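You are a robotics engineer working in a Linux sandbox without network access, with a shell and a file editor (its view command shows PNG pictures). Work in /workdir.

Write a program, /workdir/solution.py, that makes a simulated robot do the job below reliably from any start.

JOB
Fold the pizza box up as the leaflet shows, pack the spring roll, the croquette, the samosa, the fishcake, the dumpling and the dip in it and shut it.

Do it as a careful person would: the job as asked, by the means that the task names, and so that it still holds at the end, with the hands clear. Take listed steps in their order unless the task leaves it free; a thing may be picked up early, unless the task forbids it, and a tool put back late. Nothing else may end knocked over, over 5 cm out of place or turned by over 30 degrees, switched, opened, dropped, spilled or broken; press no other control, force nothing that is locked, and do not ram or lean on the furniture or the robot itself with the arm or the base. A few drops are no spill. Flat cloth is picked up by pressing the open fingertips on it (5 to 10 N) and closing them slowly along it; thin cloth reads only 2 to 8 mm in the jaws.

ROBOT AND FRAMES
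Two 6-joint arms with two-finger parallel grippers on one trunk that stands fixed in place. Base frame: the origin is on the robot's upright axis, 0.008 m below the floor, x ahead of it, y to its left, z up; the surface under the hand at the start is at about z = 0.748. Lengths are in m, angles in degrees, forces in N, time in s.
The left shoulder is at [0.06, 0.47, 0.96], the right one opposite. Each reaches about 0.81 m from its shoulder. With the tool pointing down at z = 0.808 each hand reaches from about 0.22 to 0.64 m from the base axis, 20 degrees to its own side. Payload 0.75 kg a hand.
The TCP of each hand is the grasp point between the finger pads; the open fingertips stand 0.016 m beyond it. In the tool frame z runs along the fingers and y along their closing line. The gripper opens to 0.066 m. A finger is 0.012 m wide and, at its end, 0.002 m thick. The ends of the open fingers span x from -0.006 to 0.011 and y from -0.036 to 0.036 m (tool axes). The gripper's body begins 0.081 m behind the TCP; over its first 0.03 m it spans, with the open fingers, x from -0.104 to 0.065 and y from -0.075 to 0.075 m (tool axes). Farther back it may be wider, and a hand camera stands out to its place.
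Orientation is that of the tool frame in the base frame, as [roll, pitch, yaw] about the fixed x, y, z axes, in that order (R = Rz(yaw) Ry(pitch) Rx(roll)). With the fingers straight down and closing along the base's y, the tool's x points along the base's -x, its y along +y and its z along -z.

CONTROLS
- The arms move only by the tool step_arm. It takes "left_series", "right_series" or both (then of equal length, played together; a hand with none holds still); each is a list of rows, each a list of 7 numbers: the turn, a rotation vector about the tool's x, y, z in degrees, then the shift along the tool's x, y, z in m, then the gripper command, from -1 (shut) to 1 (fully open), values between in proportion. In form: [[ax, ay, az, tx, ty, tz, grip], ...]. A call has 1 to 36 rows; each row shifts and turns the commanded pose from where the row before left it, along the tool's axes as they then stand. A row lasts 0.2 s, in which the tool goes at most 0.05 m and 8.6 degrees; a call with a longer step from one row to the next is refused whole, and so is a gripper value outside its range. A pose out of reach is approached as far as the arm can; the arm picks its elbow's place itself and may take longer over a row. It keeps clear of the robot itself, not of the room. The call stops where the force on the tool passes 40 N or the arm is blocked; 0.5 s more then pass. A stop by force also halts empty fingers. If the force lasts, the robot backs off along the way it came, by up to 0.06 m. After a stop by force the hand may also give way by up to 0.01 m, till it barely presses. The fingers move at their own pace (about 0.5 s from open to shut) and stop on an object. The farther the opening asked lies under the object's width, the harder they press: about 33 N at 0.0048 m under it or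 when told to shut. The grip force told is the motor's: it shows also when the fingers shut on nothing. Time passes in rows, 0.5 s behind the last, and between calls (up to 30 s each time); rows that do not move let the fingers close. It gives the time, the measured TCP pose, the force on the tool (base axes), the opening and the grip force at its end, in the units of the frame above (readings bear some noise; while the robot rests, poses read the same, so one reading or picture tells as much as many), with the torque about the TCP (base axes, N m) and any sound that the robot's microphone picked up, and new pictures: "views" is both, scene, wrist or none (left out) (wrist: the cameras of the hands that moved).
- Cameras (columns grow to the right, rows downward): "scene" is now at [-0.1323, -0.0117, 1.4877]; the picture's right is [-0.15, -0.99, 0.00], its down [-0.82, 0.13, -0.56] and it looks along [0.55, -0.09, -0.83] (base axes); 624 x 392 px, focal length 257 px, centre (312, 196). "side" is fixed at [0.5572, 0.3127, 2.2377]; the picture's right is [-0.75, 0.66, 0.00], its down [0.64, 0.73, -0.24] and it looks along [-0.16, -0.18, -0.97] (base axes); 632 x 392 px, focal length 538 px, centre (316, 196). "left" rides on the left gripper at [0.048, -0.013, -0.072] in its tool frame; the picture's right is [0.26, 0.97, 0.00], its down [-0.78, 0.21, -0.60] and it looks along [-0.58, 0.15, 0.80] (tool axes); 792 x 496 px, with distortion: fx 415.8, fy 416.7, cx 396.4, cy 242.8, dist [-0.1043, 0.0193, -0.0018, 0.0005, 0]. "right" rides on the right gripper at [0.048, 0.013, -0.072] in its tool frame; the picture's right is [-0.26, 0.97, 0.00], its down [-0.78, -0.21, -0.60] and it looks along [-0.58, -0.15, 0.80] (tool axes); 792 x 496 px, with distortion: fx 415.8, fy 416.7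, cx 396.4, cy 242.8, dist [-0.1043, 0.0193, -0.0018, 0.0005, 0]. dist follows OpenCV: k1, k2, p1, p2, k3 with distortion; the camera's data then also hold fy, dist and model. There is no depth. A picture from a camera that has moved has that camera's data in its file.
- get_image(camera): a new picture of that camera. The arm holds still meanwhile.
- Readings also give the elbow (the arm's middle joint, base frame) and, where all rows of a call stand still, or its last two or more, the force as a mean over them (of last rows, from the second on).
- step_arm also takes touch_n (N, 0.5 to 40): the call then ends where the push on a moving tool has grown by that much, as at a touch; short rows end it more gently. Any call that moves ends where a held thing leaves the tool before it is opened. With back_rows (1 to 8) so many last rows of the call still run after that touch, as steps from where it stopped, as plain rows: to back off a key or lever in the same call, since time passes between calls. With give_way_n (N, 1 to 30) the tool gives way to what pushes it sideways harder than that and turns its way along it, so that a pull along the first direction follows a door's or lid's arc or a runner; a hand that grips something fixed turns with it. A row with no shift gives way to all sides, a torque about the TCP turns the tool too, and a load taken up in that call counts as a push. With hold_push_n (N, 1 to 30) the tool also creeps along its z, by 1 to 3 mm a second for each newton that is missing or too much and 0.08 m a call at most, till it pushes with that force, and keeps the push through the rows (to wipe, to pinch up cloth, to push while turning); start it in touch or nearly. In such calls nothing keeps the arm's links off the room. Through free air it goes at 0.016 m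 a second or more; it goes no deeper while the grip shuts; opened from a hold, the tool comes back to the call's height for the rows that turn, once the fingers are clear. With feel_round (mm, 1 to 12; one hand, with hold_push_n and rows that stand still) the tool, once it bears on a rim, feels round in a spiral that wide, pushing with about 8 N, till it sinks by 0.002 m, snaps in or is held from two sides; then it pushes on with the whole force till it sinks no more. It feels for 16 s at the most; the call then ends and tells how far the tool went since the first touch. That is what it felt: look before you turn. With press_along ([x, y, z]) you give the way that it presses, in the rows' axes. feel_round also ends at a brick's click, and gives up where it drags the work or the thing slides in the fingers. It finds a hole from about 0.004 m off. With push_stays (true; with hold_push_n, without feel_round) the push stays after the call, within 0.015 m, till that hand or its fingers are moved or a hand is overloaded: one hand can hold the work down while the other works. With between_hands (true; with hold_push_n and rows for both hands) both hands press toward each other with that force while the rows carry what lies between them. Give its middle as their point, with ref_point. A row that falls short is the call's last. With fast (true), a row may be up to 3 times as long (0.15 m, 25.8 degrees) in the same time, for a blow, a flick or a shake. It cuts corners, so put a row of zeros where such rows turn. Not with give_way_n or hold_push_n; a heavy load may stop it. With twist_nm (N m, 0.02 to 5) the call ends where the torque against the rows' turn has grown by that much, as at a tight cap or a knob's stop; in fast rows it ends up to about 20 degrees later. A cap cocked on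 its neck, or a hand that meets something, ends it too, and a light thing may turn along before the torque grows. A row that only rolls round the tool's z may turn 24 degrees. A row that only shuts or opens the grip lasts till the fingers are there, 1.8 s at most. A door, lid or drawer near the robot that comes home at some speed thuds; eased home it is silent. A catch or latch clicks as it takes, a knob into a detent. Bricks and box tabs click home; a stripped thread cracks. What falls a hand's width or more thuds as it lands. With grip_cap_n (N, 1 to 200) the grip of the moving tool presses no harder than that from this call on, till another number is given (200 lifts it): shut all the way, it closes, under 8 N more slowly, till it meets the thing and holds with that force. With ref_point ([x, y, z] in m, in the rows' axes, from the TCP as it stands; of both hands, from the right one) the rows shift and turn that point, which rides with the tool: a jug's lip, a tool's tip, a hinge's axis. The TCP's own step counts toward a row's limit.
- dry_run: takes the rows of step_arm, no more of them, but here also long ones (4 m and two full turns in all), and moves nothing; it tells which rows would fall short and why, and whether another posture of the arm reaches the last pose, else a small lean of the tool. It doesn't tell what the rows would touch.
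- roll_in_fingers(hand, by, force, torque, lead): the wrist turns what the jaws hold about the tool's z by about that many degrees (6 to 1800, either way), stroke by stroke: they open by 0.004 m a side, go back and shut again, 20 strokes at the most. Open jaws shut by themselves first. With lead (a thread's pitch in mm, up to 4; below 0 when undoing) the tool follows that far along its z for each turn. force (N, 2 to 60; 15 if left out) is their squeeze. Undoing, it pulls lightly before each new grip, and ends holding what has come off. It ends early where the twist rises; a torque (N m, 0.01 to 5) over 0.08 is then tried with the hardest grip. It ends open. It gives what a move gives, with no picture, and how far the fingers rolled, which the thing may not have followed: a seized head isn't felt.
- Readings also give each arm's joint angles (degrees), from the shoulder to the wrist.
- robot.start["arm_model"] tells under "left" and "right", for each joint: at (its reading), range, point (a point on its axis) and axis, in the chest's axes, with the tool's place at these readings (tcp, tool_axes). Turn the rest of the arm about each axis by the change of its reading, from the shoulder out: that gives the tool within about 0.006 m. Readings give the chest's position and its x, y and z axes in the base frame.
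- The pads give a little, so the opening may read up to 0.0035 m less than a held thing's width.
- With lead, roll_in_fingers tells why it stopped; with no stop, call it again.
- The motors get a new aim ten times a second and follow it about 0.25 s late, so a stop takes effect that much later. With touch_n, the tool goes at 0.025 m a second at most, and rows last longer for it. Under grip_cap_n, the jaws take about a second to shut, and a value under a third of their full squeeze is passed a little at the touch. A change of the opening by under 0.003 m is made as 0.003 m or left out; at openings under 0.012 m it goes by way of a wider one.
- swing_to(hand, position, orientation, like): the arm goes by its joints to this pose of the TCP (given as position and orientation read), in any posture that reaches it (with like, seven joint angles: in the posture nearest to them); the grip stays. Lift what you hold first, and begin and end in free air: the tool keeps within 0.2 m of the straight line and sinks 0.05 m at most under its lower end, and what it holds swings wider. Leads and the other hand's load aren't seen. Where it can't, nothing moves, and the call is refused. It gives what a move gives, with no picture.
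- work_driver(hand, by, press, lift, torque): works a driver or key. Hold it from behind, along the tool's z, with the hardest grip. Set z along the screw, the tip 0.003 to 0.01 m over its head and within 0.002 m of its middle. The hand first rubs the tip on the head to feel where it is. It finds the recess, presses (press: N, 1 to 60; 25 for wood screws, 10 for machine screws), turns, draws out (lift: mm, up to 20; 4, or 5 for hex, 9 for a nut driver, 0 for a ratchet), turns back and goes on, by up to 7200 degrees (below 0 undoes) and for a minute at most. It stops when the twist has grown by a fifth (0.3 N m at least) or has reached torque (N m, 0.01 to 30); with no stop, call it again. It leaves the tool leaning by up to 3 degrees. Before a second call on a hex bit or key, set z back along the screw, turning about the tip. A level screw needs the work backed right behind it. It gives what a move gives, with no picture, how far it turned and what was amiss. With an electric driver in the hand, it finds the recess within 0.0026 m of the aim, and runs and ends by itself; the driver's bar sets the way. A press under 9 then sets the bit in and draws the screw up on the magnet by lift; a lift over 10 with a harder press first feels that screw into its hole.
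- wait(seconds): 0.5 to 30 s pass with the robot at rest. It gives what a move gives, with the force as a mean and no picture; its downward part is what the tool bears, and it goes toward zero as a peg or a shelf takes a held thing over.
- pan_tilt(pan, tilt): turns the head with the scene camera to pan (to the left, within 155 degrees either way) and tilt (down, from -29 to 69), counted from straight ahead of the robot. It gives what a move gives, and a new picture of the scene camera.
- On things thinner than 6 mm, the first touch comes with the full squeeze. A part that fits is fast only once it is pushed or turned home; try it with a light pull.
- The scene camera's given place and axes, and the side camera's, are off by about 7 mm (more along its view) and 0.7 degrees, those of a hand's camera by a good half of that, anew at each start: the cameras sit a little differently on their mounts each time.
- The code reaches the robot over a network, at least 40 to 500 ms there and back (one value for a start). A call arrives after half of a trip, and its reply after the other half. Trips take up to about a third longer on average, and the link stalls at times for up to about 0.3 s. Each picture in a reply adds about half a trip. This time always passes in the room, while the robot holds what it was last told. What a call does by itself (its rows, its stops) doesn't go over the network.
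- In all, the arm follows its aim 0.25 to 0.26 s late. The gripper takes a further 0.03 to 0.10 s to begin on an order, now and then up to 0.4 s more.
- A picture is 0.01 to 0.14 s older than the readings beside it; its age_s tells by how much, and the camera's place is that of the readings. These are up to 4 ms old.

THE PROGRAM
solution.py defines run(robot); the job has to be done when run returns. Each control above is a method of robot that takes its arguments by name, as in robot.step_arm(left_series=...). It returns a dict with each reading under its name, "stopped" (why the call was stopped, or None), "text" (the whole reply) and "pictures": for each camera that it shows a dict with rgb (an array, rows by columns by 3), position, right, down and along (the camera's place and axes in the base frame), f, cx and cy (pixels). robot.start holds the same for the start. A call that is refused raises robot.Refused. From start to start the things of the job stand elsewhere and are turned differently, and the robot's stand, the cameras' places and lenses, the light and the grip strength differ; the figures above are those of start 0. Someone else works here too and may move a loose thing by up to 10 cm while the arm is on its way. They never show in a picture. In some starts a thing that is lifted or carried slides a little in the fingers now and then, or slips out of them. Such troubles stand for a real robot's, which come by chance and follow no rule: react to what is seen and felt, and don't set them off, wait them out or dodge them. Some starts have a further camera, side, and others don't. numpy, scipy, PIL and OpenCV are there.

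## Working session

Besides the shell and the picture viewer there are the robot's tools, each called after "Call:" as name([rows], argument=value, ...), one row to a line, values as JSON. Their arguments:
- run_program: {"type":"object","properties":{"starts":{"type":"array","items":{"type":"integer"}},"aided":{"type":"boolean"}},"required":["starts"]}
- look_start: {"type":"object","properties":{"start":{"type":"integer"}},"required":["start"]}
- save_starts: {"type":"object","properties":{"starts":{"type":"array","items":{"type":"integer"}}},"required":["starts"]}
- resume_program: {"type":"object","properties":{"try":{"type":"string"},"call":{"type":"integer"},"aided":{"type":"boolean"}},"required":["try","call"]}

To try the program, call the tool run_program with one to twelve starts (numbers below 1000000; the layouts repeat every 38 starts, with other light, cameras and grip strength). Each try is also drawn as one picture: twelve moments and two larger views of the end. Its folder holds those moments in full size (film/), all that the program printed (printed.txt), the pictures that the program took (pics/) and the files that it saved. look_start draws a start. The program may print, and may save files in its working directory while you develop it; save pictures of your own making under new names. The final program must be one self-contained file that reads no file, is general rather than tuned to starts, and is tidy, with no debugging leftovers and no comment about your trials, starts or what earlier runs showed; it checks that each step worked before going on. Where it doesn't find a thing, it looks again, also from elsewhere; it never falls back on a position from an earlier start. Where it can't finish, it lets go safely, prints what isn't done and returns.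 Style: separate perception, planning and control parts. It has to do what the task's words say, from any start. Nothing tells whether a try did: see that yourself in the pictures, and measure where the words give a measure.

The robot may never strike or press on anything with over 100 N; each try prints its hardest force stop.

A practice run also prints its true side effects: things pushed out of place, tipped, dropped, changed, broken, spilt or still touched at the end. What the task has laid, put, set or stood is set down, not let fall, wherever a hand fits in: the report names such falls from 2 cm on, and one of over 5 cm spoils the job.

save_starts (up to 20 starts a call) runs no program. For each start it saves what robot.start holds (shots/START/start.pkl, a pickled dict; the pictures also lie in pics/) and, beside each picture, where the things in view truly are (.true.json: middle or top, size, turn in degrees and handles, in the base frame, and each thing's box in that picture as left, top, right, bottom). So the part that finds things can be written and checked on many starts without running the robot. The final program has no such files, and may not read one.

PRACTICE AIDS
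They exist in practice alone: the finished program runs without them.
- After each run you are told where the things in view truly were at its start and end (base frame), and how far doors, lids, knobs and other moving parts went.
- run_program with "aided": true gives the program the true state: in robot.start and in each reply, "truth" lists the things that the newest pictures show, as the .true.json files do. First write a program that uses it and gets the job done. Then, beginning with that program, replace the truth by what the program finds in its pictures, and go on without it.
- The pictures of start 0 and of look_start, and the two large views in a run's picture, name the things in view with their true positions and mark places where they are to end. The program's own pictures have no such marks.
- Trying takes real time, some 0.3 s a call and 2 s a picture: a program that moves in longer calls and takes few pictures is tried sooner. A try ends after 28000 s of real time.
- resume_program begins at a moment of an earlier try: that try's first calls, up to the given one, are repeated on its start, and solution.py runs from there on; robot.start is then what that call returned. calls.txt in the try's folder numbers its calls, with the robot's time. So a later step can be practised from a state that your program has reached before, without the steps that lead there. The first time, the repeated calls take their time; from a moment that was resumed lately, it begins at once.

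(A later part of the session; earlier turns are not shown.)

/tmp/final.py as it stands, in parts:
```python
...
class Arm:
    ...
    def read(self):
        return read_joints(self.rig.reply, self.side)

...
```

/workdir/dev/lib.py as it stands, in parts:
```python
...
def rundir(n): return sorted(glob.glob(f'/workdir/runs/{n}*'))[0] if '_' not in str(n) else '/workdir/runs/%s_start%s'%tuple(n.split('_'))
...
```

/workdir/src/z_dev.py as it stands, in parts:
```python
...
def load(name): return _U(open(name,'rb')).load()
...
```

```bash
cd /workdir; cat src/g_fold.py; grep -n "BOARD" src/b_model.py
```

```text
# ===========================================================================
# Control: folding the tray
# ===========================================================================

def attempts(is_done, complaint, count=3):
    """Counts off attempts till the work is done."""
    for attempt in range(count):
        if is_done():
            return
        yield attempt
    if not is_done():
        raise Setback(complaint)


def bends(bench, name, wanted):
    """Counts off attempts till a crease keeps the wanted angle; after repeated ones a little less will do."""
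    for allowance in 0, 0, 3:
        if bench.box.angles[name] > wanted - allowance:
            return
        yield allowance
    if bench.box.angles[name] < wanted - 10:
        raise Setback(f"the {name} does not stay folded")


def pry_once(bench, way):
    """One fingertip pins the card by the crease; the other presses on the panel's edge and lifts it as the hand leans."""
    arm, name = bench.arms[way.side], way.pose.args[0]
    angle, crease = bench.box.angles[name], Box(bench.box.frame).crease(name, 0)
    span = PANELS[name].width * np.cos(np.radians(angle)) + CARD / 2 * np.sin(np.radians(angle))
    inside = min(0.062 - span, 0.015 if angle < 20 else FULL_GAP)
    pose, pin = partial(way.pose, bench.box), arm.finger_toward(-crease[:3, 0])
    most_lean = bench.planner.most_lean(way, inside)
    squeeze, push = (7, -12 * Z) if name in EARS else (14, -17 * Z - 3 * crease[:3, 0])
    push *= max(0.85 ** arm.stops, 0.6)  # an arm that has run into its force limit presses less

    def lean_to(lean, width, **options):
        """As the panel rises the card slips under the pin, so the hand goes out to meet the crease."""
        slip = np.interp(lean, (12, 32), (0, 0.012 * (name in SIDES)))
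        arm.move(*[pose(inside - slip, arm.fingertip(pin)[2] - crease[2, 3], lean, width)] * 3, degrees=2.5, finger=pin, **options)

    bench.doubt = {name: (max(angle - 15, 0), angle + 50)}
    lean = -5.5 if angle < 12 else -1
    arm.move(pose(inside, 0.05, lean, FULL_GAP), pose(inside, 0.0135, lean, FULL_GAP), gap=FULL_GAP)
    arm.settle()
    if angle < 12:  # the outer fingertip has to lie as low as it can, so it feels for the table first
        arm.move(pose(inside, 0.005, lean, FULL_GAP), metres=0.005)
        arm.stay(push=-6 * Z, finger=-pin)
        table, lean = arm.fingertip(-pin)[2], 0
        arm.move(*[pose(inside, table + CARD - crease[2, 3], lean, FULL_GAP)] * 3, degrees=3, push=push, finger=pin)
        for wanted in 0.0012, -0.0003:
            lean -= np.degrees((arm.fingertip(-pin)[2] - table - wanted) / FULL_GAP)
            lean_to(lean, FULL_GAP)
    else:
        arm.move(pose(inside, CARD / 2, lean, FULL_GAP), metres=0.005)
        arm.press(push, pin)
    lean_to(lean, FULL_GAP - 0.005, gap=FULL_GAP - 0.016, squeeze=squeeze)
    st=lambda:'[%d g%.1f f%.0f F%d]'%(lean,arm.gap*1e3,bench.rig.reply[arm.side+'_finger_force'],bench.rig.reply[arm.side+'_wrist_force'][2]) #DBG
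    s=st() #DBG
    for lean in np.linspace(lean, most_lean, 6)[1:]:
        lean_to(lean, arm.gap - 0.001, gap=max(arm.gap - 0.01, inside + 0.014), squeeze=squeeze,
                push=push * np.interp(lean, (13, 30), (1, 0.65)))
        s+=st() #DBG
    bench.rig.wait(10)
    dbg(s); snap(arm.side) #DBG
    lean_to(lean, arm.gap, push=-5 * Z)
    lean_to(lean, FULL_GAP, gap=FULL_GAP)
    arm.move(*[shift(z=0.004) @ arm.aim] * 2, push=0)
    arm.move(pose(inside, 0.06, 0, FULL_GAP), bench.box.frame @ way.keys[0])
    bench.look(arm)


def pry_up(bench, side):
    """Lifts a side off the table; each time its crease keeps a little more of the bend."""
    for _ in attempts(lambda: side in standing_sides(bench.box), f"the {side} would not come up", 10):
        ear = max(carried_by([side]) - {side}, key=bench.box.angles.get)
        if bench.box.angles[side] > 7:
            task = pry_task(side)
        else:
            task = ear_root_task(ear) if bench.box.angles[ear] > 12 else ear_lift_task(side)
        pry_once(bench, bench.get_ready(task)[0])


def overfold(arm, pose, start, top, seconds):
    """Card springs back, so a crease is held well beyond square for a while."""
    arm.move(*pose(np.linspace(start, top, int((top - start) / 6) + 2)), degrees=8)
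    if arm.gap < EMPTY_GAP:
        raise Setback("the card slipped out of the jaws")
    arm.rig.wait(seconds)
    snap(arm.side,'scene',OTHER[arm.side]) #DBG
    arm.move(*pose(np.linspace(top, 93, 10)), degrees=8)
    arm.let_go(0.03)
    arm.back_off(0.045)


def fold_sides(bench):
    for name in bench.planner.sides_in_order():
        for _ in bends(bench, name, 80.5):
            pry_up(bench, name)
            way, = bench.get_ready(side_fold_task(name))
            arm = bench.arms[way.side]
            bench.doubt = {name: (20, 110)}
            bench.grip_side(way, SIDE_GRIP)
            overfold(arm, partial(way.pose, bench.box, radius=SIDE_GRIP), 90, OVERFOLD[name], 20)
            bench.expect(dict.fromkeys(carried_by([name]), 0) | {name: 85})
            bench.look(arm)


def twist(bench, way, name, box, seconds):
    """Grips an upright panel from above and turns it about its crease, which then lies as in the given box."""
    arm, angle = bench.arms[way.side], bench.box.angles[name]
    aside = shift(*place(way.pose(bench.box, angle)) - place(way.pose(box, angle)))
    arm.move(*aside @ way.pose(box, angle, back=[0.04, 0]), gap=way.gap)
    arm.settle()
    arm.grip_card()
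    overfold(arm, partial(way.pose, box), angle, OVERFOLD[name], seconds)
    bench.expect({name: 90})
    bench.look(arm)


def fold_ears(bench):
    for name in EARS:
        side = PANELS[name].parent
        for _ in bends(bench, name, 84 if "back" in name else 75):
            way, _ = bench.get_ready(ear_task(name, *rounded_angles(bench.box, [name])))
            bench.doubt = {side: (74, 96), name: (0, 130)}
            twist(bench, way, name, bench.box.folded({side: 90}), 20)


def roll_front_over(bench, wedge):
    """Shut fingers lift the front; opened, one curls it over the ears while the other stands the wall up."""
    arm, pose = bench.arms[wedge.side], partial(wedge.pose, bench.box)
    bench.slip_under(arm, pose([-0.222, -0.205], 0.005, [32, 38]), 0.4, -3.2)
    snap('right') #DBG
    arm.move(*pose([-0.192, -0.175, -0.15], [0.022, 0.043, 0.063], 40), metres=0.008)
    snap('right') #DBG
    arm.move(pose(-0.15, 0.063, 43, -0.026), gap=0.052, metres=0.012)
    arm.move(*pose([-0.119, -0.092, -0.071, -0.069], [0.075, 0.076, 0.069, 0.049], 43, -0.026), metres=0.006)
    snap('right') #DBG
    curl = inverse(bench.box.frame) @ arm.aim
    bench.expect({"front wall": 90, "wall top": 68, "inner wall": 12})
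    bench.release_hold()
    bench.glance(bench.arms[OTHER[wedge.side]])
    if not is_near(bench.box.frame @ curl, arm.aim, 0.008):
        arm.move(bench.box.frame @ curl, metres=0.004)
        bench.glance(bench.arms[OTHER[wedge.side]])


def pinch_front(bench, pinch):
    """The hand pinches the inner wall ever lower against the front wall, and so also feels where that stands."""
    arm, helper, box = bench.arms[pinch.side], bench.arms[OTHER[pinch.side]], bench.box

    def astride(gap, z, lean=0):
        return pinch.pose(box, -HALF_LENGTH - 0.002, z, lean, gap / 2)

    def sink_to(pose, **options):
        arm.move(*[pose] * 3, metres=0.008, finger=0, **options)
        snap('left') #DBG
        if arm.is_held_up(0.009):
            raise Setback("the fingers do not get down beside the front wall")

    bench.travel(arm, box.frame @ pinch.keys[0], pinch.gap)
    arm.settle()
    arm.move(pinch.pose(box, WALL_TOP_EDGE, 0.052, 0), metres=0.008)
    sink_to(pinch.pose(box, WALL_TOP_EDGE, 0.036, 0), push=-6 * Z)
    for gap, z in (0.04, 0.034), (0.035, 0.025), (0.031, 0.014), (0.029, 0.007), (0.022, 0.007):
        sink_to(astride(gap, z), gap=gap, squeeze=FULL_SQUEEZE if z < 0.01 else 15, push=-5 * Z * (z > 0.02))
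    helper.back_off(0.09)
    for _ in attempts(lambda: arm.gap < 0.0093, "the inner wall does not come up to the front wall", 6):
        # Rocking lets the inner wall rise as its tabs scrape over the floor.
        arm.move(astride(0.016, 0.009, 6), *[astride(0.011, 0.009)] * 4, degrees=1.5, gap=0)
        snap('left') #DBG
    thickness = arm.gap
    if thickness < 2 * CARD:
        raise Setback("the inner wall slipped out of the jaws")
    # Stroke by stroke the fingers work the inner wall down, so that the tabs sink into their slots.
    for _ in range(5):
        if not bench.rig.clicks:
            arm.stay(gap=thickness + 0.003, push=0)
            arm.move(*[astride(0.011, 0.01, 4)] * 2)
            arm.stay(4, gap=0)
            arm.move(astride(0.011, 0.01, -4), degrees=1.5, push=-12 * Z)
            arm.stay(6, gap=thickness - 0.0005)
            snap('left') #DBG
    bench.expect(dict.fromkeys(FRONT, 90))
    bench.rest(helper)
    _, face, _ = apply(inverse(box.frame), arm.fingertip(arm.finger_toward(-box.frame[:3, 1])))[0]
    bench.world.update_box(bench.box.placed(box.frame @ shift(y=face + HALF_LENGTH + 0.001)))
    arm.let_go(FULL_GAP)
    arm.move(pinch.pose(bench.box, -0.085, 0.1, 0), metres=0.012)
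    snap('left') #DBG


def press_tabs_in(bench, way):
    arm, pose = bench.arms[way.side], partial(way.pose, bench.box, lean=0)
    bench.travel(arm, bench.box.frame @ way.keys[0], 0)
    for aside, newtons in (0, 20), (0.003, 24), (-0.003, 24):
        arm.move(pose(WALL_TOP_EDGE + aside, 0.061))
        arm.settle()
        arm.move(pose(WALL_TOP_EDGE + aside, 0.054), metres=0.004)
        arm.press(-12 * Z)
        arm.stay(5, push=-newtons * Z)
        snap('left') #DBG
        arm.stay(4, push=0)
        arm.move(pose(WALL_TOP_EDGE + aside, 0.085))
        if bench.rig.clicks:
            return


def fold_front(bench):
    """The front is locked once its tabs have been heard to click."""
    for _ in attempts(lambda: bench.rig.clicks, "the tabs of the front wall do not click in"):
        wedge, _, pinch, _, press = bench.get_ready(front_task())
        bench.doubt = dict.fromkeys(FRONT, (0, 90))
        roll_front_over(bench, wedge)
        pinch_front(bench, pinch)
        if not bench.rig.clicks:
            bench.look(bench.arms[pinch.side])
        if bench.box.angles["front wall"] > 75:
            bench.doubt = dict.fromkeys(FRONT, (0, 90))
            press_tabs_in(bench, press)
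        if not bench.rig.clicks:
            bench.stand_back(bench.arms[pinch.side])
    bench.expect(dict.fromkeys(SIDES + EARS[:2] + FRONT, 90))
    bench.doubt = {}


189:BOARD_OUTLINE, BOARD_HEIGHT = rectangle(0.095, 0.155), 0.01
190:BOARD = Solid.prism(BOARD_OUTLINE, -0.05, BOARD_HEIGHT)
249:        on_board = all(abs(place(inverse(self.board) @ frame)[:2]) < BOARD_OUTLINE.max(0))
250:        return shift(z=self.table_height + (BOARD_HEIGHT if on_board else CARD * self.in_box(frame)) - frame[2, 3]) @ frame
```

```bash
cd /workdir; ls runs/108_start271/pics | awk -F_ '$1>=630 && $1<=730' | tr '\n' ' '; cat dev/ims.py; ls runs/108_start271 | head; grep -n "def front_task" -A32 src/d_plan.py; grep -n "def wedge_pose" -A14 src/d_plan.py
```

```text
631_right.json 631_right.png 632_left.json 632_left.png 633_scene.json 633_scene.png 642_left.json 642_left.png 643_right.json 643_right.png 644_scene.json 644_scene.png 658_left.json 658_left.png 659_right.json 659_right.png 660_scene.json 660_scene.png 667_left.json 667_left.png 668_right.json 668_right.png 669_scene.json 669_scene.png 678_right.json 678_right.png 679_left.json 679_left.png 680_scene.json 680_scene.png 683_right.json 683_right.png 684_scene.json 684_scene.png 687_right.json 687_right.png 688_scene.json 688_scene.png 705_left.json 705_left.png 706_scene.json 706_scene.png 723_scene.json 723_scene.png 728_left.json 728_left.png 729_right.json 729_right.png 730_scene.json 730_scene.png exec(open('/workdir/dev/lib.py').read())
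# ims.py RUN scale cols call[:x0,y0,x1,y1]...
d=rundir(sys.argv[1]); sc=float(sys.argv[2]); ims=[]; labels=[]
for a in sys.argv[4:]:
    n,_,crop=a.partition(':')
    for f in sorted(glob.glob(d+'/c%04d_*.jpg'%int(n))):
        im=cv2.imread(f)
        if crop: x0,y0,x1,y1=map(int,crop.split(',')); im=im[y0:y1,x0:x1]
        k=min(792*sc/im.shape[1],496*sc/im.shape[0]); ims.append(cv2.resize(im,None,fx=k,fy=k,interpolation=cv2.INTER_AREA if k<1 else cv2.INTER_CUBIC)); labels.append(os.path.basename(f)[1:-4])
if os.path.exists('/tmp/m.png'): os.remove('/tmp/m.png')
sheet(ims,int(sys.argv[3]),labels=labels)
c0000_left.jpg
c0000_right.jpg
c0000_scene.jpg
c0000_side.jpg
c0003_right.jpg
c0006_right.jpg
c0009_right.jpg
c0012_left.jpg
c0015_left.jpg
c0018_left.jpg
228:def front_task():
229-    """The right hand rolls the front over while the left one holds the tray; then that one pinches and presses it home."""
230-    options = []
231-    for name, roll in zip(SIDES, (0, 180)):
232-        x = 0.068 * SIGN[name.split()[0]]
233-        wedges = poke_ways("right", [x], [roll], [(-0.228, 0.06, 30), (-0.222, 0.005, 32), (-0.207, 0.005, 38),
234-                                                  (-0.069, 0.045, 43, -0.026)], 0.0, tilts=(0, -14 * np.sign(x)))
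235-        # The pinch needs reach to spare, as the tray drifts when it is let go.
236-        pinches = [poke_ways("left", [drift - x], [roll], [(WALL_TOP_EDGE, 0.085), (-0.103, 0.006)], 0.062) for drift in (0, 0.005)]
237-        presses = poke_ways("left", (0, -0.04, 0.04), (90, 270), [(WALL_TOP_EDGE, 0.1), (WALL_TOP_EDGE, 0.03)], 0.0)
238-        options += product(wedges, hold_ways("left", name, (0.04, 0), (0, -20, -35), 12), *pinches, presses)
239-    return options
240-
241-
242-@cache
243-def tray_ways():
244-    return [way for name in SIDES for way in hold_ways("right", name, [-0.05], (35, 25, 45), 15)]
245-
246-
247-def lid_at(box, wall, lid):
248-    return box.folded({"back wall": wall, "lid": lid})
249-
250-
251-def behind_lid(wall, lid, flap):
252-    """y, z and lean of shut fingers that get under the lid's edge, stand it up and go down behind it."""
253-    edge = PANELS["lid"].width + PANELS["lid flap"].width * max(np.cos(np.radians(flap)), 0)
254-    totals = np.linspace(max(wall + lid - 8, 2), max(wall + lid - 8, 93), 10)
255-    y, z = lid_point(wall, totals - wall, np.linspace(edge - 0.016, 0.185, 10))
256-    leans = np.interp(totals, (0, 25), (-42, -60))
257-    crease_y, crease_z = lid_point(wall, 90, 0)
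258-    return [(y[0] + 0.04, max(z[0] + 0.02, 0.07), leans[0]), *zip(y, z, leans),
259-            (crease_y - 0.003, crease_z + 0.06, -60), (crease_y + 0.022, 0.035, -55), (0.185, 0.005, -48)]
260-
```

```bash
cd /workdir; ls runs/108_start271 | grep -E "c06[3-9]|c07[01]" | tr '\n' ' '; python dev/ims.py 108_271 0.6 3 662 666 667 671 673 676 677 710 711 712
```

```text
c0630_right.jpg c0631_scene.jpg c0640_right.jpg c0641_left.jpg c0642_scene.jpg c0645_right.jpg c0646_scene.jpg c0649_right.jpg c0650_scene.jpg c0667_left.jpg c0668_scene.jpg c0685_scene.jpg c0690_left.jpg c0691_right.jpg c0692_scene.jpg c0695_left.jpg c0696_right.jpg c0697_scene.jpg c0710_right.jpg c0711_left.jpg c0712_scene.jpg c0715_right.jpg c0716_scene.jpg c0719_right.jpg 
```

View /tmp/m.png

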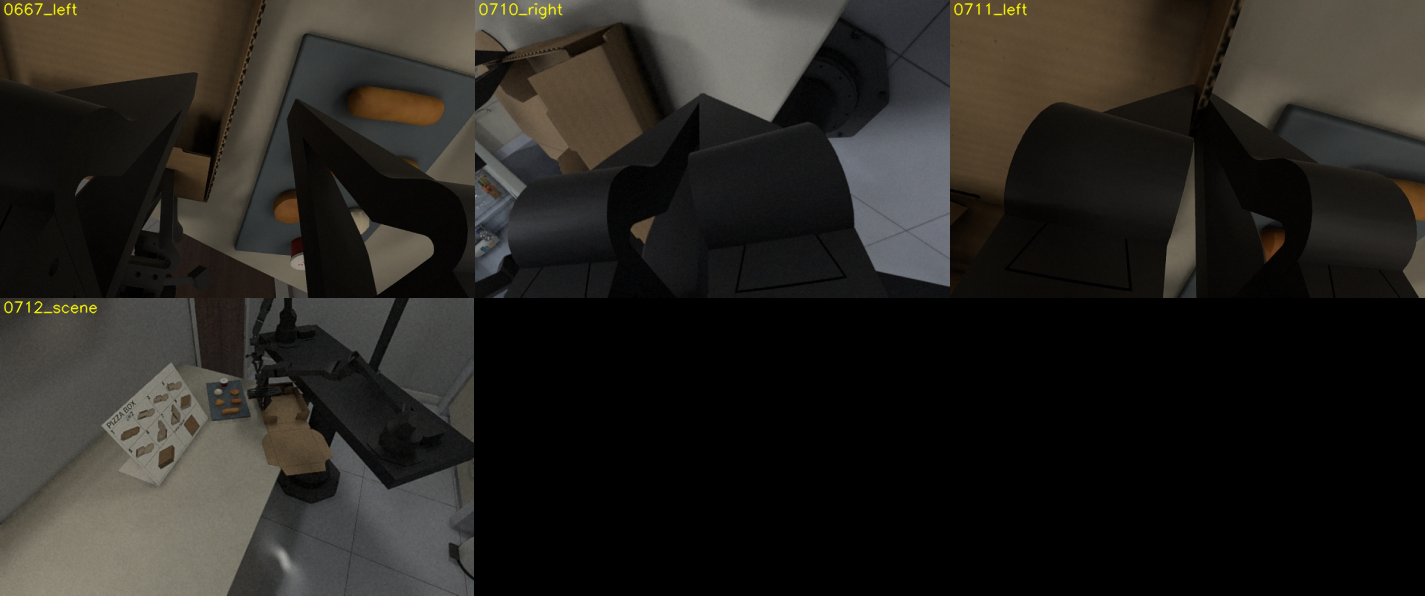

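```bash
cd /workdir; ls runs/108_start271 | grep -v jpg; cat dev/cl.py; python dev/cb.py 108_271 669 678; cat src/z_dev.py | head -80
```

```text
calls.txt
ck_0.pkl
ck_1.pkl
ck_2.pkl
ck_3.pkl
ck_end.pkl
film
film.png
flooks.pkl
log.pkl
looks.pkl
out.txt
pics
printed.txt
solution.py
survey.pkl
exec(open('/workdir/dev/lib.py').read())
d=rundir(sys.argv[1]); L=pickle.load(open(d+'/log.pkl','rb')); cal,w,looks=load(d+'/looks.pkl'); n0=load(d+'/ck_end.pkl')[0]-len(L)+1; a,b=int(sys.argv[2]),int(sys.argv[3])
for i in range(a,min(b+1,n0+len(L))):
    n,k,r=L[i-n0]
    if n!='step_arm': continue
    F=([l['result'][0] for l in looks if l['n']<=i and l['result']] or [w.box.frame])[-1]
    for h in HANDS:
        if h+'_series' in k:
            R=np.array(k[h+'_series']); q=read_joints(r,h); H=inverse(F)@forward(h,q+cal.offsets[h]); g=r[h+'_finger_gap']; T=apply(H,[(0,g/2,0),(0,-g/2,0)])*1e3
            print(i,h[0],len(R),'%.0f,%.0f,%.1f|%.0f,%.0f,%.1f'%tuple(T.ravel()),'F%d,%d,%d'%tuple(r[h+'_wrist_force']),'g%.1f/%.0f f%.0f'%(g*1e3,(R[-1,6]+1)*33,r[h+'_finger_force']),*(q.round().astype(int) if i==a or len(sys.argv)>4 else ()),(r['stopped'] or '')[:40])
669 l 18 231,-87,87.1|248,-28,87.4 F0,-1,1 z [ 0.  0. -1.] -71 49 54 0 80 125 
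670 l 5 232,-88,53.6|248,-28,53.8 F0,0,1 z [ 0.  0. -1.] -71 51 56 0 75 125 
671 l 4 231,-88,34.3|247,-28,34.5 F0,1,7 z [ 0.  0. -1.] -71 52 57 0 73 125 
672 l 4 237,-64,28.9|248,-25,29.5 F0,-4,0 z [-0.    0.01 -1.  ] -70 51 61 0 71 126 
673 l 4 239,-63,23.7|248,-30,24.1 F-1,2,0 z [-0.    0.01 -1.  ] -70 52 61 0 71 126 stopped in row 4 (left hand): the held thing left the tool; the commanded pose is now the measured one
674 l 1 239,-64,23.8|248,-31,24.1 F2,-6,0 z [-0.    0.01 -1.  ] -70 52 61 0 70 126 
675 l 4 238,-64,17.8|246,-33,18.1 F0,-2,0 z [ 0.    0.01 -1.  ] -70 52 60 0 70 125 stopped in row 3 (left hand): the held thing left the tool; the commanded pose is now the measured one
676 l 2 238,-67,18.4|246,-36,18.4 F-1,7,0 z [ 0. -0. -1.] -71 52 60 0 69 125 
677 l 3 239,-68,18.5|246,-41,18.1 F-2,9,3 z [ 0.01 -0.02 -1.  ] -71 52 61 0 68 125 
678 l 3 236,-79,18.6|249,-32,17.7 F2,-4,1 z [ 0.01 -0.02 -1.  ] -71 52 61 0 68 125 

# ---- development harness ----
import pickle, builtins, time, traceback, sys
np.set_printoptions(precision=3, suppress=True, linewidth=200)
class Log:
    def __init__(s,robot):
        s.robot=robot; s.log=[]; s.start=robot.start; s.Refused=robot.Refused; s.T={}; s.age={}; s.add('start',{},robot.start)
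    def add(s,n,k,r):
        s.log.append((n,k,{a:(b if a!='pictures' else {c:{x:y for x,y in p.items() if x!='rgb'} for c,p in b.items()}) for a,b in r.items() if a!='text'}))
        for c,p in r.get('pictures',{}).items():
            p['file']='c%04d_%s.jpg'%(s.n(),c); cv2.imwrite(p['file'],p['rgb'][...,::-1],[cv2.IMWRITE_JPEG_QUALITY,95,cv2.IMWRITE_JPEG_SAMPLING_FACTOR,cv2.IMWRITE_JPEG_SAMPLING_FACTOR_444])
        if n=='step_arm': s.T={}
        for t in r.get('truth',[]) if r.get('pictures') else []: s.T[t['name'].replace('pizza box ','').replace('left','near').replace('right','far').replace('lid wing','wing')]=t
        if r.get('stopped'): dbg('STOPPED',r['stopped'][:110])
        if r.get('heard'): dbg('HEARD',r['heard'])
        for a in r:
            if 'leant' in a or 'out of reach' in a: dbg('NOTE',a,r[a])
    def n(s): return len(s.log)-1+CALL0
    def __getattr__(s,n):
        if n.startswith('__'): raise AttributeError(n)
        def f(**k):
            if TAPE and s.n()<TAPE['upto']:
                n0,k0,r=TAPE['log'][s.n()+1-TAPE['n0']]; assert n0==n,(s.n(),n0,n)
                for h in k:
                    if 'series' in h and (np.shape(k[h])!=np.shape(k0.get(h)) or abs(np.subtract(k[h],k0[h])).max()>1e-4): dbg('TAPE differs')
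                r=dict(r,pictures={c:dict(p,rgb=cv2.imread(TAPE['dir']+'/c%04d_%s.jpg'%(s.n()+1,c))[...,::-1]) for c,p in r.get('pictures',{}).items()})
            else: r=getattr(s.robot,n)(**k)
            s.add(n,k,r); return r
        return f
def dbg(*a): builtins.print('[%d]'%LOG.n() if LOG else '',*a,file=OUT or sys.stdout,flush=True)
def short(n): return ''.join(w[0] for w in n.split())+('g' if 'wing' in n else '')
def mm(v): return ' '.join(str(int(round(1e3*x))) for x in np.ravel(v))
class _P(pickle.Pickler):
    def persistent_id(s,o):
        if o is LOG and o is not None: return 'LOG'
        if (isinstance(o,type) or type(o) is type(dbg)) and globals().get(o.__name__) is o and o.__module__==Log.__module__: return o.__name__
class _U(pickle.Unpickler):
    def persistent_load(s,i): return globals()[i]
def dump(name,state):
    with open(name,'wb') as f: _P(f).dump(state)
def load(name): return _U(open(name,'rb')).load()
def checkpoint(name,state): dump('ck_%s.pkl'%name.replace(' ','_'),(LOG.n(),state)); dbg('CK',name,'t=%d real=%d'%(state.rig.reply['clock'],time.time()-T0))
def light(v): return dict(camera=v.camera,joints=v.joints,gaps=v.gaps,picture={k:x for k,x in v.picture.items() if k!='rgb'})
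def box_report(b,names=()):
    T=LOG.T; t=T.get('pizza box'); s='box %s y%.1f'%(mm(place(b.frame)[:2]),yaw_of(b.frame))
    if t: s+=' err %s %.1f t%g'%(mm(place(b.frame)-t['centre']),yaw_of(b.frame)-t['yaw'],t['tilt'])
    for n in PANELS:
        tv=T.get(n,{}).get('now')
        if n in names or (tv is not None and abs(tv-b.angles[n])>6): s+=' %s%s=%d'%('' if n in names else '!',short(n),round(b.angles[n]))+('' if tv is None else '/%d'%round(tv))
    return s
TAPE={}
def taped(): return TAPE and LOG.n()<TAPE['upto'] and 'truth' not in TAPE['log'][0][2]
def tape(d,upto):
    d='/workdir/runs/'+d; L=pickle.load(open(d+'/log.pkl','rb')); TAPE.update(dir=d,log=L,upto=upto,n0=load(d+'/ck_end.pkl')[0]-len(L)+1)
    looks={l['n']:l['result'] for l in load(d+'/looks.pkl')[2]}; f=track_box
    def g(*a,**k):
        if LOG.n()>upto: return f(*a,**k)
        if looks[LOG.n()] is None: raise Setback('taped')
        return Box(*looks[LOG.n()])
    globals()['track_box']=g
def snap(*cams):
    if 'truth' not in LOG.start or taped(): return
    for c in cams: r=LOG.get_image(camera=c)
    t=LOG.T.get('pizza box'); R=[x for n,k,x in LOG.log if 'clock' in x and 'left_wrist_force' in x][-1]; h=cams[0]
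    dbg('snap',*([mm(t['centre']),'y%g t%g'%(t['yaw'],t['tilt'])] if t else []),*['%s%d'%(short(n),round(LOG.T[n]['now'])) for n in PANELS if n in LOG.T and abs(LOG.T[n]['now'])>1],'F%d,%d,%d g%.1f'%(*R[h+'_wrist_force'],R[h+'_finger_gap']*1e3))
def fsnap(arm,name):
    if 'truth' not in LOG.start or taped(): return
    LOG.get_image(camera=arm.side); t=LOG.T.get(name); dbg('  ',name,*([mm(t['centre']),'y%g t%g'%(t['yaw'],t['tilt']),'in hand',mm(apply(inverse(arm.hand),t['centre']))] if t else []),'g%.1f f%.1f'%(arm.gap*1e3,arm.rig.reply[arm.side+'_finger_force']))
LOOKS=[]; FLOOKS=[]
def _foods(r,views,names,middle,reach,height,solids=()):
    a=(middle,reach,height,solids)
    FLOOKS.append(dict(views=[light(v) for v in views],names=list(names),args=a,truth=dict(LOG.T),result=r)); dump('flooks.pkl',FLOOKS); T=LOG.T
    dbg('foods',len(FLOOKS)-1,*[n[:3]+'%d'%(100*SCORES.get(n,0))+(':none' if n not in r else ':?' if n not in T else ':'+mm((place(r[n])-T[n]['centre'])[:2]).replace(' ',',')) for n in names])
def wrap(owner,name,after):
    get,put=(owner.__getitem__,owner.__setitem__) if isinstance(owner,dict) else (partial(getattr,owner),partial(setattr,owner)); f=get(name)
    def g(*a,**k):
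        try: r=f(*a,**k)
        except Setback as e:
            if LOG: after(e,*a,**k)
            raise
```

```bash
cd /workdir; cat > /tmp/q.py <<'E'
exec(open('/workdir/dev/lib.py').read())
d=rundir(sys.argv[1]); L=pickle.load(open(d+'/log.pkl','rb')); n0=load(d+'/ck_end.pkl')[0]-len(L)+1
for i in range(int(sys.argv[2]),int(sys.argv[3])+1):
    n,k,r=L[i-n0]
    print(i,n,{a:(np.round(np.array(b)*[1,1,1,1e3,1e3,1e3,1],2).tolist() if 'series' in a else b) for a,b in k.items()})
    print('   ',r.get('left_position'),r.get('left_wrist_force'),r.get('left_moment'),r['stopped'],[ (a,b) for a,b in r.items() if 'reach' in a or 'leant' in a])
E
python /tmp/q.py 108_271 671 677
```

```text
671 step_arm {'left_series': [[0.27, -0.19, 0.0, -0.45, -0.6, 10.69, 0.88], [0.26, -0.19, 0.0, -0.47, -0.63, 10.68, 0.88], [0.27, -0.19, -0.0, -0.64, -0.89, 2.67, 0.88], [0.27, -0.19, -0.0, -0.64, -0.89, 2.67, 0.88]]}
    [0.2385, -0.0484, 0.7958] [-0.4, 1.7, 7.5] [0.14, -0.06, 0.0] None []
672 step_arm {'left_series': [[-1.25, 0.85, -0.44, 5.38, -5.23, -13.27, 0.21], [-0.06, 0.03, -0.22, 1.72, -6.72, 0.61, 0.21], [-0.07, 0.05, 0.0, 0.15, 0.21, -0.72, 0.21], [-0.07, 0.05, 0.0, 0.15, 0.21, -0.72, 0.21]], 'grip_cap_n': 15.0}
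    [0.2418, -0.0353, 0.7907] [0.9, -4.1, 0.3] [0.08, -0.08, 0.09] None []
673 step_arm {'left_series': [[0.85, -0.61, 0.01, -1.53, 0.68, 16.71, 0.06], [-0.1, 0.08, 0.01, -0.26, 2.42, 3.87, 0.06], [0.0, -0.0, 0.0, -0.0, -0.0, 0.0, 0.06], [-0.0, 0.0, 0.0, -0.0, 0.0, -0.0, 0.06]], 'grip_cap_n': 15.0}
    [0.2427, -0.0372, 0.7854] [-1.5, 2.8, 0.8] [-0.02, -0.03, 0.01] stopped in row 4 (left hand): the held thing left the tool; the commanded pose is now the measured one []
674 step_arm {'left_series': [[-0.69, 0.57, 0.11, -3.62, 3.89, -4.27, 0.06]], 'grip_cap_n': 15.0}
    [0.2429, -0.0384, 0.7854] [2.7, -6.5, 0.9] [0.09, 0.02, -0.06] None []
675 step_arm {'left_series': [[0.69, -0.48, -0.0, -1.04, 0.6, 15.61, -0.06], [-0.4, 0.29, -0.03, 1.41, 2.94, 2.18, -0.06], [-0.27, 0.19, 0.0, 0.76, 1.06, -2.46, -0.06], [-0.24, 0.17, 0.0, 0.65, 0.91, -2.28, -0.06]], 'grip_cap_n': 15.0}
    [0.2416, -0.039, 0.7794] [0.9, -2.2, -0.6] [0.02, -0.06, 0.01] stopped in row 3 (left hand): the held thing left the tool; the commanded pose is now the measured one []
676 step_arm {'left_series': [[-0.6, 0.18, 0.47, -2.47, 5.98, 5.69, -0.06], [-0.23, 0.17, 0.0, 0.63, 0.88, -2.25, -0.06]], 'grip_cap_n': 15.0}
    [0.2414, -0.0421, 0.7797] [-1.2, 7.0, 0.6] [0.06, -0.05, 0.04] None []
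677 step_arm {'left_series': [[-0.09, 0.07, -0.07, 0.51, 1.68, 6.42, -0.12], [0.0, 0.0, -0.0, 0.0, -0.0, 0.0, -0.12], [-0.0, 0.0, -0.0, -0.0, 0.0, 0.0, -0.12]], 'grip_cap_n': 200.0}
    [0.2416, -0.0449, 0.7795] [-2.0, 9.1, 3.1] [0.11, 0.01, 0.06] None []
```

```bash
cd /workdir; python dev/cl.py 108_271 1100 1150 | cut -c1-110; echo; python dev/cl.py 108_271 1305 1350 | cut -c1-110
```

```text
1101 l 18 -67,-132,85.5|-66,-70,85.7 F0,0,2 g61.9/62 f0 
1102 l 1 -69,-131,88.3|-68,-69,87.8 F3,-9,0 g61.9/62 f0 
1103 l 1 -69,-131,81.1|-69,-69,81.2 F-3,9,1 g61.9/62 f0 
1104 l 1 -68,-134,84.5|-68,-72,84.0 F0,-1,0 g61.9/62 f0 
1105 l 1 -68,-132,88.5|-68,-71,88.1 F4,-11,-1 g61.9/62 f0 
1106 l 5 -69,-131,52.1|-70,-69,51.9 F0,-1,1 g61.9/62 f0 
1107 l 4 -70,-128,28.6|-71,-66,29.0 F1,0,3 g61.9/62 f0 
1108 l 4 -69,-103,24.8|-69,-64,25.4 F2,-8,-1 g38.9/40 f2 
1109 l 4 -69,-102,18.2|-69,-67,18.7 F-2,4,1 g35.3/35 f2 stopped in row 4 (left hand): the held t
1110 l 1 -67,-104,18.2|-68,-69,18.6 F-3,8,2 g35.3/35 f1 
1111 l 4 -66,-110,17.2|-66,-79,17.2 F-1,5,1 g31.0/31 f1 stopped in row 4 (left hand): the held t
1112 l 1 -66,-110,16.8|-66,-79,16.6 F1,-3,4 g30.6/31 f1 
1113 l 3 -66,-110,13.0|-66,-81,12.9 F0,3,1 g28.4/29 f2 stopped in row 3 (left hand): the held t
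1114 l 1 -65,-110,12.2|-65,-82,12.0 F0,0,4 g28.1/29 f1 
1115 l 3 -66,-110,11.1|-66,-88,10.9 F-1,4,2 g22.3/22 f2 stopped in row 3 (left hand): the held t
1116 l 1 -66,-110,11.1|-66,-88,10.9 F-2,8,3 g22.3/22 f2 
1117 r 5 63,-172,80.5|63,-134,116.1 F3,2,-3 g51.8/52 f0 
1118 l 13 -66,-110,14.5|-66,-102,14.4 F3,-11,-2 g8.3/0 f22 
1119 l 3 -66,-111,14.3|-66,-101,14.2 F-1,6,0 g9.7/11 f9 
1120 l 2 -66,-115,13.3|-66,-101,14.1 F0,0,2 g14.4/11 f2 
1121 l 4 -67,-113,13.2|-67,-105,13.6 F0,3,0 g7.9/0 f23 
1122 l 6 -68,-112,13.5|-68,-103,12.8 F2,-8,10 g8.6/0 f24 
1123 l 6 -68,-112,11.4|-68,-103,10.6 F1,-9,10 g9.4/8 f7 
1124 l 3 -67,-109,12.6|-67,-97,11.8 F1,-5,-3 g11.5/11 f4 
1125 l 3 -69,-112,12.4|-69,-101,13.1 F-3,10,0 g11.5/11 f4 
1126 l 4 -68,-111,12.6|-67,-103,13.1 F0,4,0 g8.3/0 f25 
1127 l 6 -69,-107,5.9|-69,-98,5.3 F3,-8,8 g8.6/0 f26 
1128 l 6 -69,-107,5.9|-69,-98,5.2 F2,-6,9 g9.4/8 f8 
1129 l 3 -67,-109,12.6|-67,-95,11.6 F0,1,0 g13.3/11 f4 
1130 l 3 -69,-111,11.4|-69,-99,12.1 F-3,11,1 g11.9/11 f4 
1131 l 4 -69,-110,11.3|-69,-102,11.8 F-4,10,0 g8.3/0 f27 
1132 l 6 -68,-106,4.7|-68,-98,4.1 F2,-9,8 g8.6/0 f27 
1133 l 6 -69,-106,4.1|-69,-96,3.5 F1,-2,5 g9.4/8 f7 
1134 l 3 -68,-108,11.1|-68,-97,10.4 F1,-3,-2 g11.2/11 f4 
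1135 l 3 -69,-113,12.1|-69,-101,12.8 F-3,11,1 g11.9/11 f4 
1136 l 4 -68,-111,12.1|-68,-103,12.6 F-4,10,1 g8.6/0 f18 
1137 l 6 -69,-106,3.6|-69,-98,3.1 F2,-8,6 g8.6/0 f19 
1138 l 6 -69,-106,3.6|-69,-98,3.1 F2,-8,7 g8.6/8 f19 
1139 l 3 -67,-111,12.4|-66,-96,11.3 F1,-5,0 g14.8/11 f2 
1140 l 3 -68,-111,11.9|-68,-103,12.4 F-3,10,1 g8.6/11 f21 
1141 l 4 -68,-113,12.0|-68,-104,12.4 F0,0,0 g8.3/0 f27 
1142 l 6 -69,-106,4.0|-69,-97,3.5 F2,-8,7 g8.6/0 f27 
1143 l 6 -69,-106,3.5|-69,-97,2.9 F1,-6,6 g9.4/8 f8 
1144 r 33 49,-358,282.5|76,-403,242.2 F3,0,0 g65.9/66 f0 
1145 r 12 -21,-465,288.8|44,-463,288.6 F3,0,0 g65.9/66 f0 
1146 l 2 -66,-108,16.8|-66,-99,16.0 F2,-6,-3 g9.0/8 f6 
1147 l 3 -66,-136,19.1|-66,-70,14.0 F0,0,0 g65.9/66 f1 
1148 l 8 -67,-118,105.0|-67,-52,103.8 F0,0,-3 g65.9/66 f0 

1305 l 18 -66,-129,82.1|-66,-68,82.5 F0,0,1 g61.9/62 f0 -71 52 48 0 82 118 
1306 l 1 -70,-131,81.8|-70,-69,81.9 F1,-3,-1 g61.9/62 f0 
1307 l 1 -68,-136,95.7|-68,-74,94.3 F4,-12,-1 g61.9/62 f0 
1308 l 1 -65,-129,81.1|-65,-67,81.5 F0,0,2 g61.9/62 f0 
1309 l 1 -71,-132,86.7|-70,-70,86.8 F3,-11,0 g61.9/62 f0 
1310 l 5 -71,-133,51.8|-70,-71,51.8 F0,-1,3 g61.9/62 f0 
1311 l 4 -72,-128,25.1|-72,-66,26.4 F0,1,2 g61.9/62 f0 
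1312 l 4 -68,-103,24.4|-68,-64,24.9 F2,-10,-2 g38.9/40 f2 
1313 l 4 -67,-101,17.4|-67,-67,18.0 F-3,10,3 g33.8/35 f1 
1314 l 4 -63,-106,13.0|-64,-75,13.2 F-1,3,2 g31.3/31 f1 
1315 l 3 -63,-107,10.9|-63,-79,10.7 F-2,8,5 g27.7/29 f1 
1316 l 3 -63,-107,10.0|-63,-85,9.9 F-3,9,3 g22.0/22 f1 
1317 r 5 66,-170,79.2|66,-133,114.2 F3,2,-2 g51.1/52 f0 
1318 l 13 -65,-107,12.4|-65,-98,12.3 F4,-11,-3 g8.3/0 f23 
1319 l 3 -65,-111,12.4|-65,-96,12.3 F0,0,0 g14.8/11 f2 
1320 l 2 -66,-111,11.6|-66,-96,12.6 F-3,11,1 g15.1/11 f1 
1321 l 4 -66,-109,11.3|-66,-100,11.9 F-3,11,2 g8.3/0 f17 
1322 l 6 -67,-108,11.7|-67,-100,11.1 F2,-9,11 g8.6/0 f19 
1323 l 6 -67,-108,11.7|-67,-100,11.1 F1,-9,11 g8.6/8 f18 
1324 l 3 -66,-107,13.3|-66,-95,12.4 F1,-4,0 g12.2/11 f2 
1325 l 3 -68,-108,9.6|-68,-97,10.4 F-2,10,0 g11.9/11 f4 
1326 l 4 -68,-107,8.9|-68,-98,9.4 F-3,12,0 g8.3/0 f24 
1327 l 6 -69,-106,6.3|-69,-97,5.7 F1,-8,9 g8.6/0 f24 
1328 l 6 -69,-105,5.8|-69,-96,5.2 F0,-2,6 g9.4/8 f7 
1329 l 3 -67,-105,12.2|-67,-95,11.5 F0,-2,-2 g10.8/11 f5 
1330 l 3 -68,-107,9.2|-68,-99,9.9 F-2,8,0 g8.6/11 f20 
1331 l 4 -68,-109,9.4|-68,-100,10.0 F1,-3,0 g8.3/0 f25 
1332 l 6 -70,-104,3.0|-70,-96,2.6 F2,-9,8 g8.6/0 f25 
1333 l 6 -70,-104,3.0|-70,-95,2.5 F1,-4,5 g9.0/8 f8 
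1334 l 3 -66,-106,12.9|-66,-94,12.1 F0,-5,0 g11.5/11 f3 
1335 l 3 -69,-111,9.9|-69,-96,10.8 F1,-5,0 g14.8/11 f1 stopped in row 3 (left hand): the held t
1336 l 1 -69,-110,11.7|-69,-99,12.5 F-2,12,0 g11.5/11 f4 
1337 l 4 -69,-111,11.6|-69,-102,12.1 F2,-3,0 g8.6/0 f20 
1338 l 6 -70,-104,1.9|-70,-95,1.5 F2,-9,5 g8.6/0 f20 
1339 l 6 -71,-104,1.9|-70,-95,1.4 F2,-9,5 g9.4/8 f6 
1340 l 3 -68,-109,13.2|-68,-97,12.3 F2,-5,0 g11.9/11 f3 
1341 l 3 -69,-112,12.1|-69,-100,12.9 F-3,11,1 g11.9/11 f4 
1342 l 4 -68,-111,11.4|-68,-103,12.0 F0,0,0 g8.6/0 f27 
1343 l 6 -69,-103,0.9|-69,-95,0.5 F2,-8,5 g8.6/0 f27 
1344 l 6 -70,-104,0.8|-69,-94,0.3 F1,-7,6 g9.4/8 f8 
1345 r 33 61,-341,281.8|94,-383,243.5 F0,1,-2 g65.9/66 f0 
1346 r 11 3,-448,290.4|68,-443,290.0 F0,1,-3 g65.9/66 f0 
1347 l 2 -68,-106,13.4|-68,-97,12.8 F0,-3,-2 g9.0/8 f7 
1348 l 3 -68,-134,15.4|-68,-68,11.0 F0,-1,1 g65.9/66 f0 
1349 l 8 -67,-115,106.8|-67,-49,106.0 F1,0,-2 g65.9/66 f0 
```

```bash
cd /workdir; for s in 463 464 91; do a=$(grep -n "ready r\[-\?0.068" runs/108_start$s/out.txt | head -1 | sed 's/.*\[\([0-9]*\)\] ready.*/\1/'); echo == $s $a; python dev/cl.py 108_$s $((a+16)) $((a+46)) | cut -c1-100; done
```

```text
== 463 603
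621 l 17 66,-72,92.2|66,-133,92.2 F1,0,1 g61.9/62 f0 
622 l 1 68,-67,78.5|68,-129,78.3 F0,-1,2 g61.9/62 f0 
623 l 1 70,-68,84.9|70,-130,84.7 F0,0,-3 g61.9/62 f0 
624 l 1 68,-70,85.3|68,-132,85.5 F6,-4,-2 g61.9/62 f0 
625 l 5 67,-70,53.8|67,-132,53.7 F0,0,6 g62.2/62 f1 
626 l 4 67,-72,37.5|67,-133,37.6 F1,0,11 g61.7/62 f0 
627 l 4 65,-66,28.9|65,-108,28.6 F5,-4,-1 g42.0/40 f5 
628 l 4 67,-71,22.4|67,-106,22.2 F-3,2,7 g35.5/35 f1 
629 l 4 69,-77,13.8|69,-107,13.8 F0,1,2 g30.0/31 f1 stopped in row 3 (left hand): the held t
630 l 2 69,-78,14.8|69,-108,14.8 F-4,4,0 g30.4/31 f3 
631 l 3 70,-81,11.8|70,-109,11.8 F1,-1,2 g27.9/29 f1 stopped in row 3 (left hand): the held t
632 l 1 71,-82,11.1|71,-110,11.3 F1,0,4 g27.7/29 f2 
633 l 3 71,-85,10.9|71,-109,10.9 F-6,5,5 g24.4/22 f14 
634 r 5 -68,-133,124.2|-69,-171,87.9 F4,8,-2 g52.3/52 f0 
635 l 12 70,-101,13.2|70,-109,13.2 F5,-4,-3 g8.4/0 f27 
636 l 3 70,-99,13.4|70,-110,13.4 F2,-2,-3 g11.3/11 f0 
637 l 2 70,-99,13.6|70,-110,13.0 F-5,4,2 g11.3/11 f0 
638 l 4 70,-100,13.4|70,-109,12.8 F-5,4,1 g8.4/0 f33 
639 l 6 70,-101,12.2|70,-110,12.8 F4,-6,11 g8.6/0 f33 
640 l 6 70,-101,12.2|70,-110,12.9 F0,0,1 g9.5/8 f6 
641 r 24 -130,-697,304.3|-65,-706,304.7 F3,0,2 g65.9/66 f0 
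642 l 2 70,-99,15.7|70,-109,16.4 F4,-4,-2 g9.5/8 f6 
643 l 3 71,-71,14.1|71,-137,19.1 F4,-3,-3 g65.7/66 f0 
644 l 8 69,-55,103.8|69,-121,104.2 F0,0,-3 g65.7/66 f0 
645 l 17 2,-105,102.1|2,-105,102.1 F5,-3,-1 g0.0/0 f26 
646 l 2 -1,-102,60.8|-1,-102,60.8 F0,0,1 g0.0/0 f26 
647 l 1 -1,-102,60.3|-1,-102,60.3 F-2,3,0 g0.0/0 f26 
648 l 1 -0,-103,61.4|-0,-103,61.4 F-2,3,0 g0.0/0 f26 
649 l 2 2,-106,56.3|2,-106,56.3 F0,0,2 g0.0/0 f26 
== 464 563
582 r 4 -70,-64,57.3|-70,-103,20.5 F-6,-7,6 g53.0/52 f1 
586 l 18 67,-70,88.1|67,-132,88.3 F0,0,1 g62.1/62 f0 
587 l 1 68,-68,80.6|68,-130,80.2 F-7,5,1 g62.1/62 f0 
588 l 1 68,-68,86.5|68,-130,86.3 F0,0,-3 g62.1/62 f0 
589 l 1 69,-70,87.2|70,-132,87.5 F6,-3,0 g62.1/62 f0 
590 l 1 67,-69,82.5|67,-131,82.6 F4,-1,0 g62.1/62 f0 
591 l 5 66,-71,53.8|66,-133,54.0 F0,0,7 g62.4/62 f0 
592 l 5 65,-68,30.1|65,-130,29.7 F3,-1,6 g62.1/62 f0 
593 l 4 65,-68,26.8|65,-107,26.5 F1,-1,0 g39.5/40 f3 stopped in row 4 (left hand): the held t
594 l 1 65,-67,28.7|64,-106,28.1 F-2,0,-2 g39.5/40 f4 
595 l 4 68,-73,23.7|68,-108,23.6 F0,1,1 g35.1/35 f1 stopped in row 4 (left hand): the held t
596 l 1 68,-73,23.7|67,-108,23.5 F-4,3,4 g35.4/35 f2 
597 l 4 70,-79,17.5|71,-109,17.6 F0,0,3 g29.9/31 f1 stopped in row 3 (left hand): the held t
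598 l 2 71,-80,17.1|71,-109,17.2 F0,0,4 g29.9/31 f1 
599 l 3 71,-81,11.1|71,-111,11.1 F-5,5,5 g29.4/29 f1 
600 l 3 72,-86,10.8|72,-110,11.0 F-6,5,4 g23.9/22 f9 
601 r 5 -76,-135,122.4|-76,-173,86.1 F4,6,-2 g52.5/52 f0 
602 l 12 71,-98,15.5|71,-111,15.5 F7,-5,-2 g13.0/0 f23 
603 l 12 70,-101,13.4|70,-109,13.4 F7,-6,-4 g8.3/0 f22 
604 l 3 70,-100,14.1|70,-111,14.3 F7,-6,-2 g11.4/11 f0 
605 l 2 69,-100,12.8|69,-111,12.1 F-7,6,1 g11.4/11 f0 
606 l 4 68,-102,12.7|68,-110,12.2 F-6,5,1 g8.6/0 f24 
607 l 6 68,-102,11.5|68,-110,12.1 F4,-4,11 g8.6/0 f23 
608 l 6 68,-101,11.4|68,-111,12.1 F1,-3,8 g9.4/8 f6 
609 r 22 -219,-641,306.0|-155,-659,306.1 F3,0,2 g66.0/66 f0 
== 91 629
645 l 3 -127,40,30.5|-87,41,30.0 F2,1,-2 g40.0/40 f0 -24 31 103 -1 46 -76 
646 l 4 -125,41,112.8|-85,42,112.8 F0,0,-2 g40.0/40 f0 
650 l 14 66,-70,86.9|67,-132,86.6 F-9,7,0 g62.0/62 f0 
651 l 1 70,-69,79.4|70,-131,79.3 F5,-4,-1 g62.0/62 f0 
652 l 1 69,-69,92.5|68,-131,92.7 F10,-10,-1 g62.0/62 f0 
653 l 1 68,-68,82.7|68,-130,82.8 F-8,7,0 g62.0/62 f0 
654 l 1 67,-67,88.0|68,-129,87.9 F9,-9,0 g62.0/62 f0 
655 l 5 69,-67,55.9|69,-129,55.6 F-5,5,1 g62.0/62 f0 stopped in row 5 (right hand): the held 
656 l 1 69,-67,55.6|69,-129,55.3 F-8,8,2 g62.0/62 f0 
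657 l 4 67,-70,31.6|67,-132,31.5 F-3,4,5 g62.0/62 f0 
658 l 4 66,-66,25.6|66,-108,25.7 F3,-3,1 g41.8/40 f4 
659 l 4 66,-71,22.2|66,-105,22.3 F6,-5,2 g34.5/35 f2 stopped in row 4 (left hand): the held t
660 l 1 66,-71,20.9|66,-106,21.0 F4,-2,3 g34.5/35 f3 
661 l 4 70,-75,17.9|70,-106,17.9 F6,-5,2 g31.0/31 f2 stopped in row 4 (left hand): the held t
662 l 1 70,-74,17.9|70,-106,17.9 F0,1,2 g31.2/31 f3 
663 l 3 70,-77,13.6|70,-106,13.5 F7,-7,2 g28.8/29 f2 stopped in row 3 (left hand): the held t
664 l 1 69,-79,8.1|69,-107,8.1 F6,-4,2 g28.8/29 f2 
665 l 3 69,-83,8.0|69,-107,7.9 F1,1,5 g24.5/22 f13 
666 r 5 -80,-133,128.3|-81,-170,92.4 F4,7,-2 g51.5/52 f0 
667 l 13 71,-99,14.6|71,-107,14.7 F10,-9,-3 g8.3/0 f29 
668 l 3 71,-98,15.6|71,-109,15.6 F11,-10,-3 g11.2/11 f0 
669 l 2 70,-97,14.7|70,-108,14.0 F-8,9,1 g11.2/11 f0 
670 l 4 72,-99,14.7|72,-107,14.1 F2,0,1 g8.5/0 f33 
671 l 6 70,-98,13.6|70,-107,14.1 F0,-1,9 g8.5/0 f33 
672 l 6 70,-98,13.6|70,-107,14.2 F7,-6,1 g9.2/8 f6 
673 r 33 213,-596,288.0|278,-595,277.2 F3,0,1 g65.5/66 f0 
674 r 5 181,-642,298.5|243,-621,296.5 F3,0,1 g65.5/66 f0 
675 l 2 69,-98,18.6|69,-107,19.2 F6,-4,-2 g9.2/8 f6 
```

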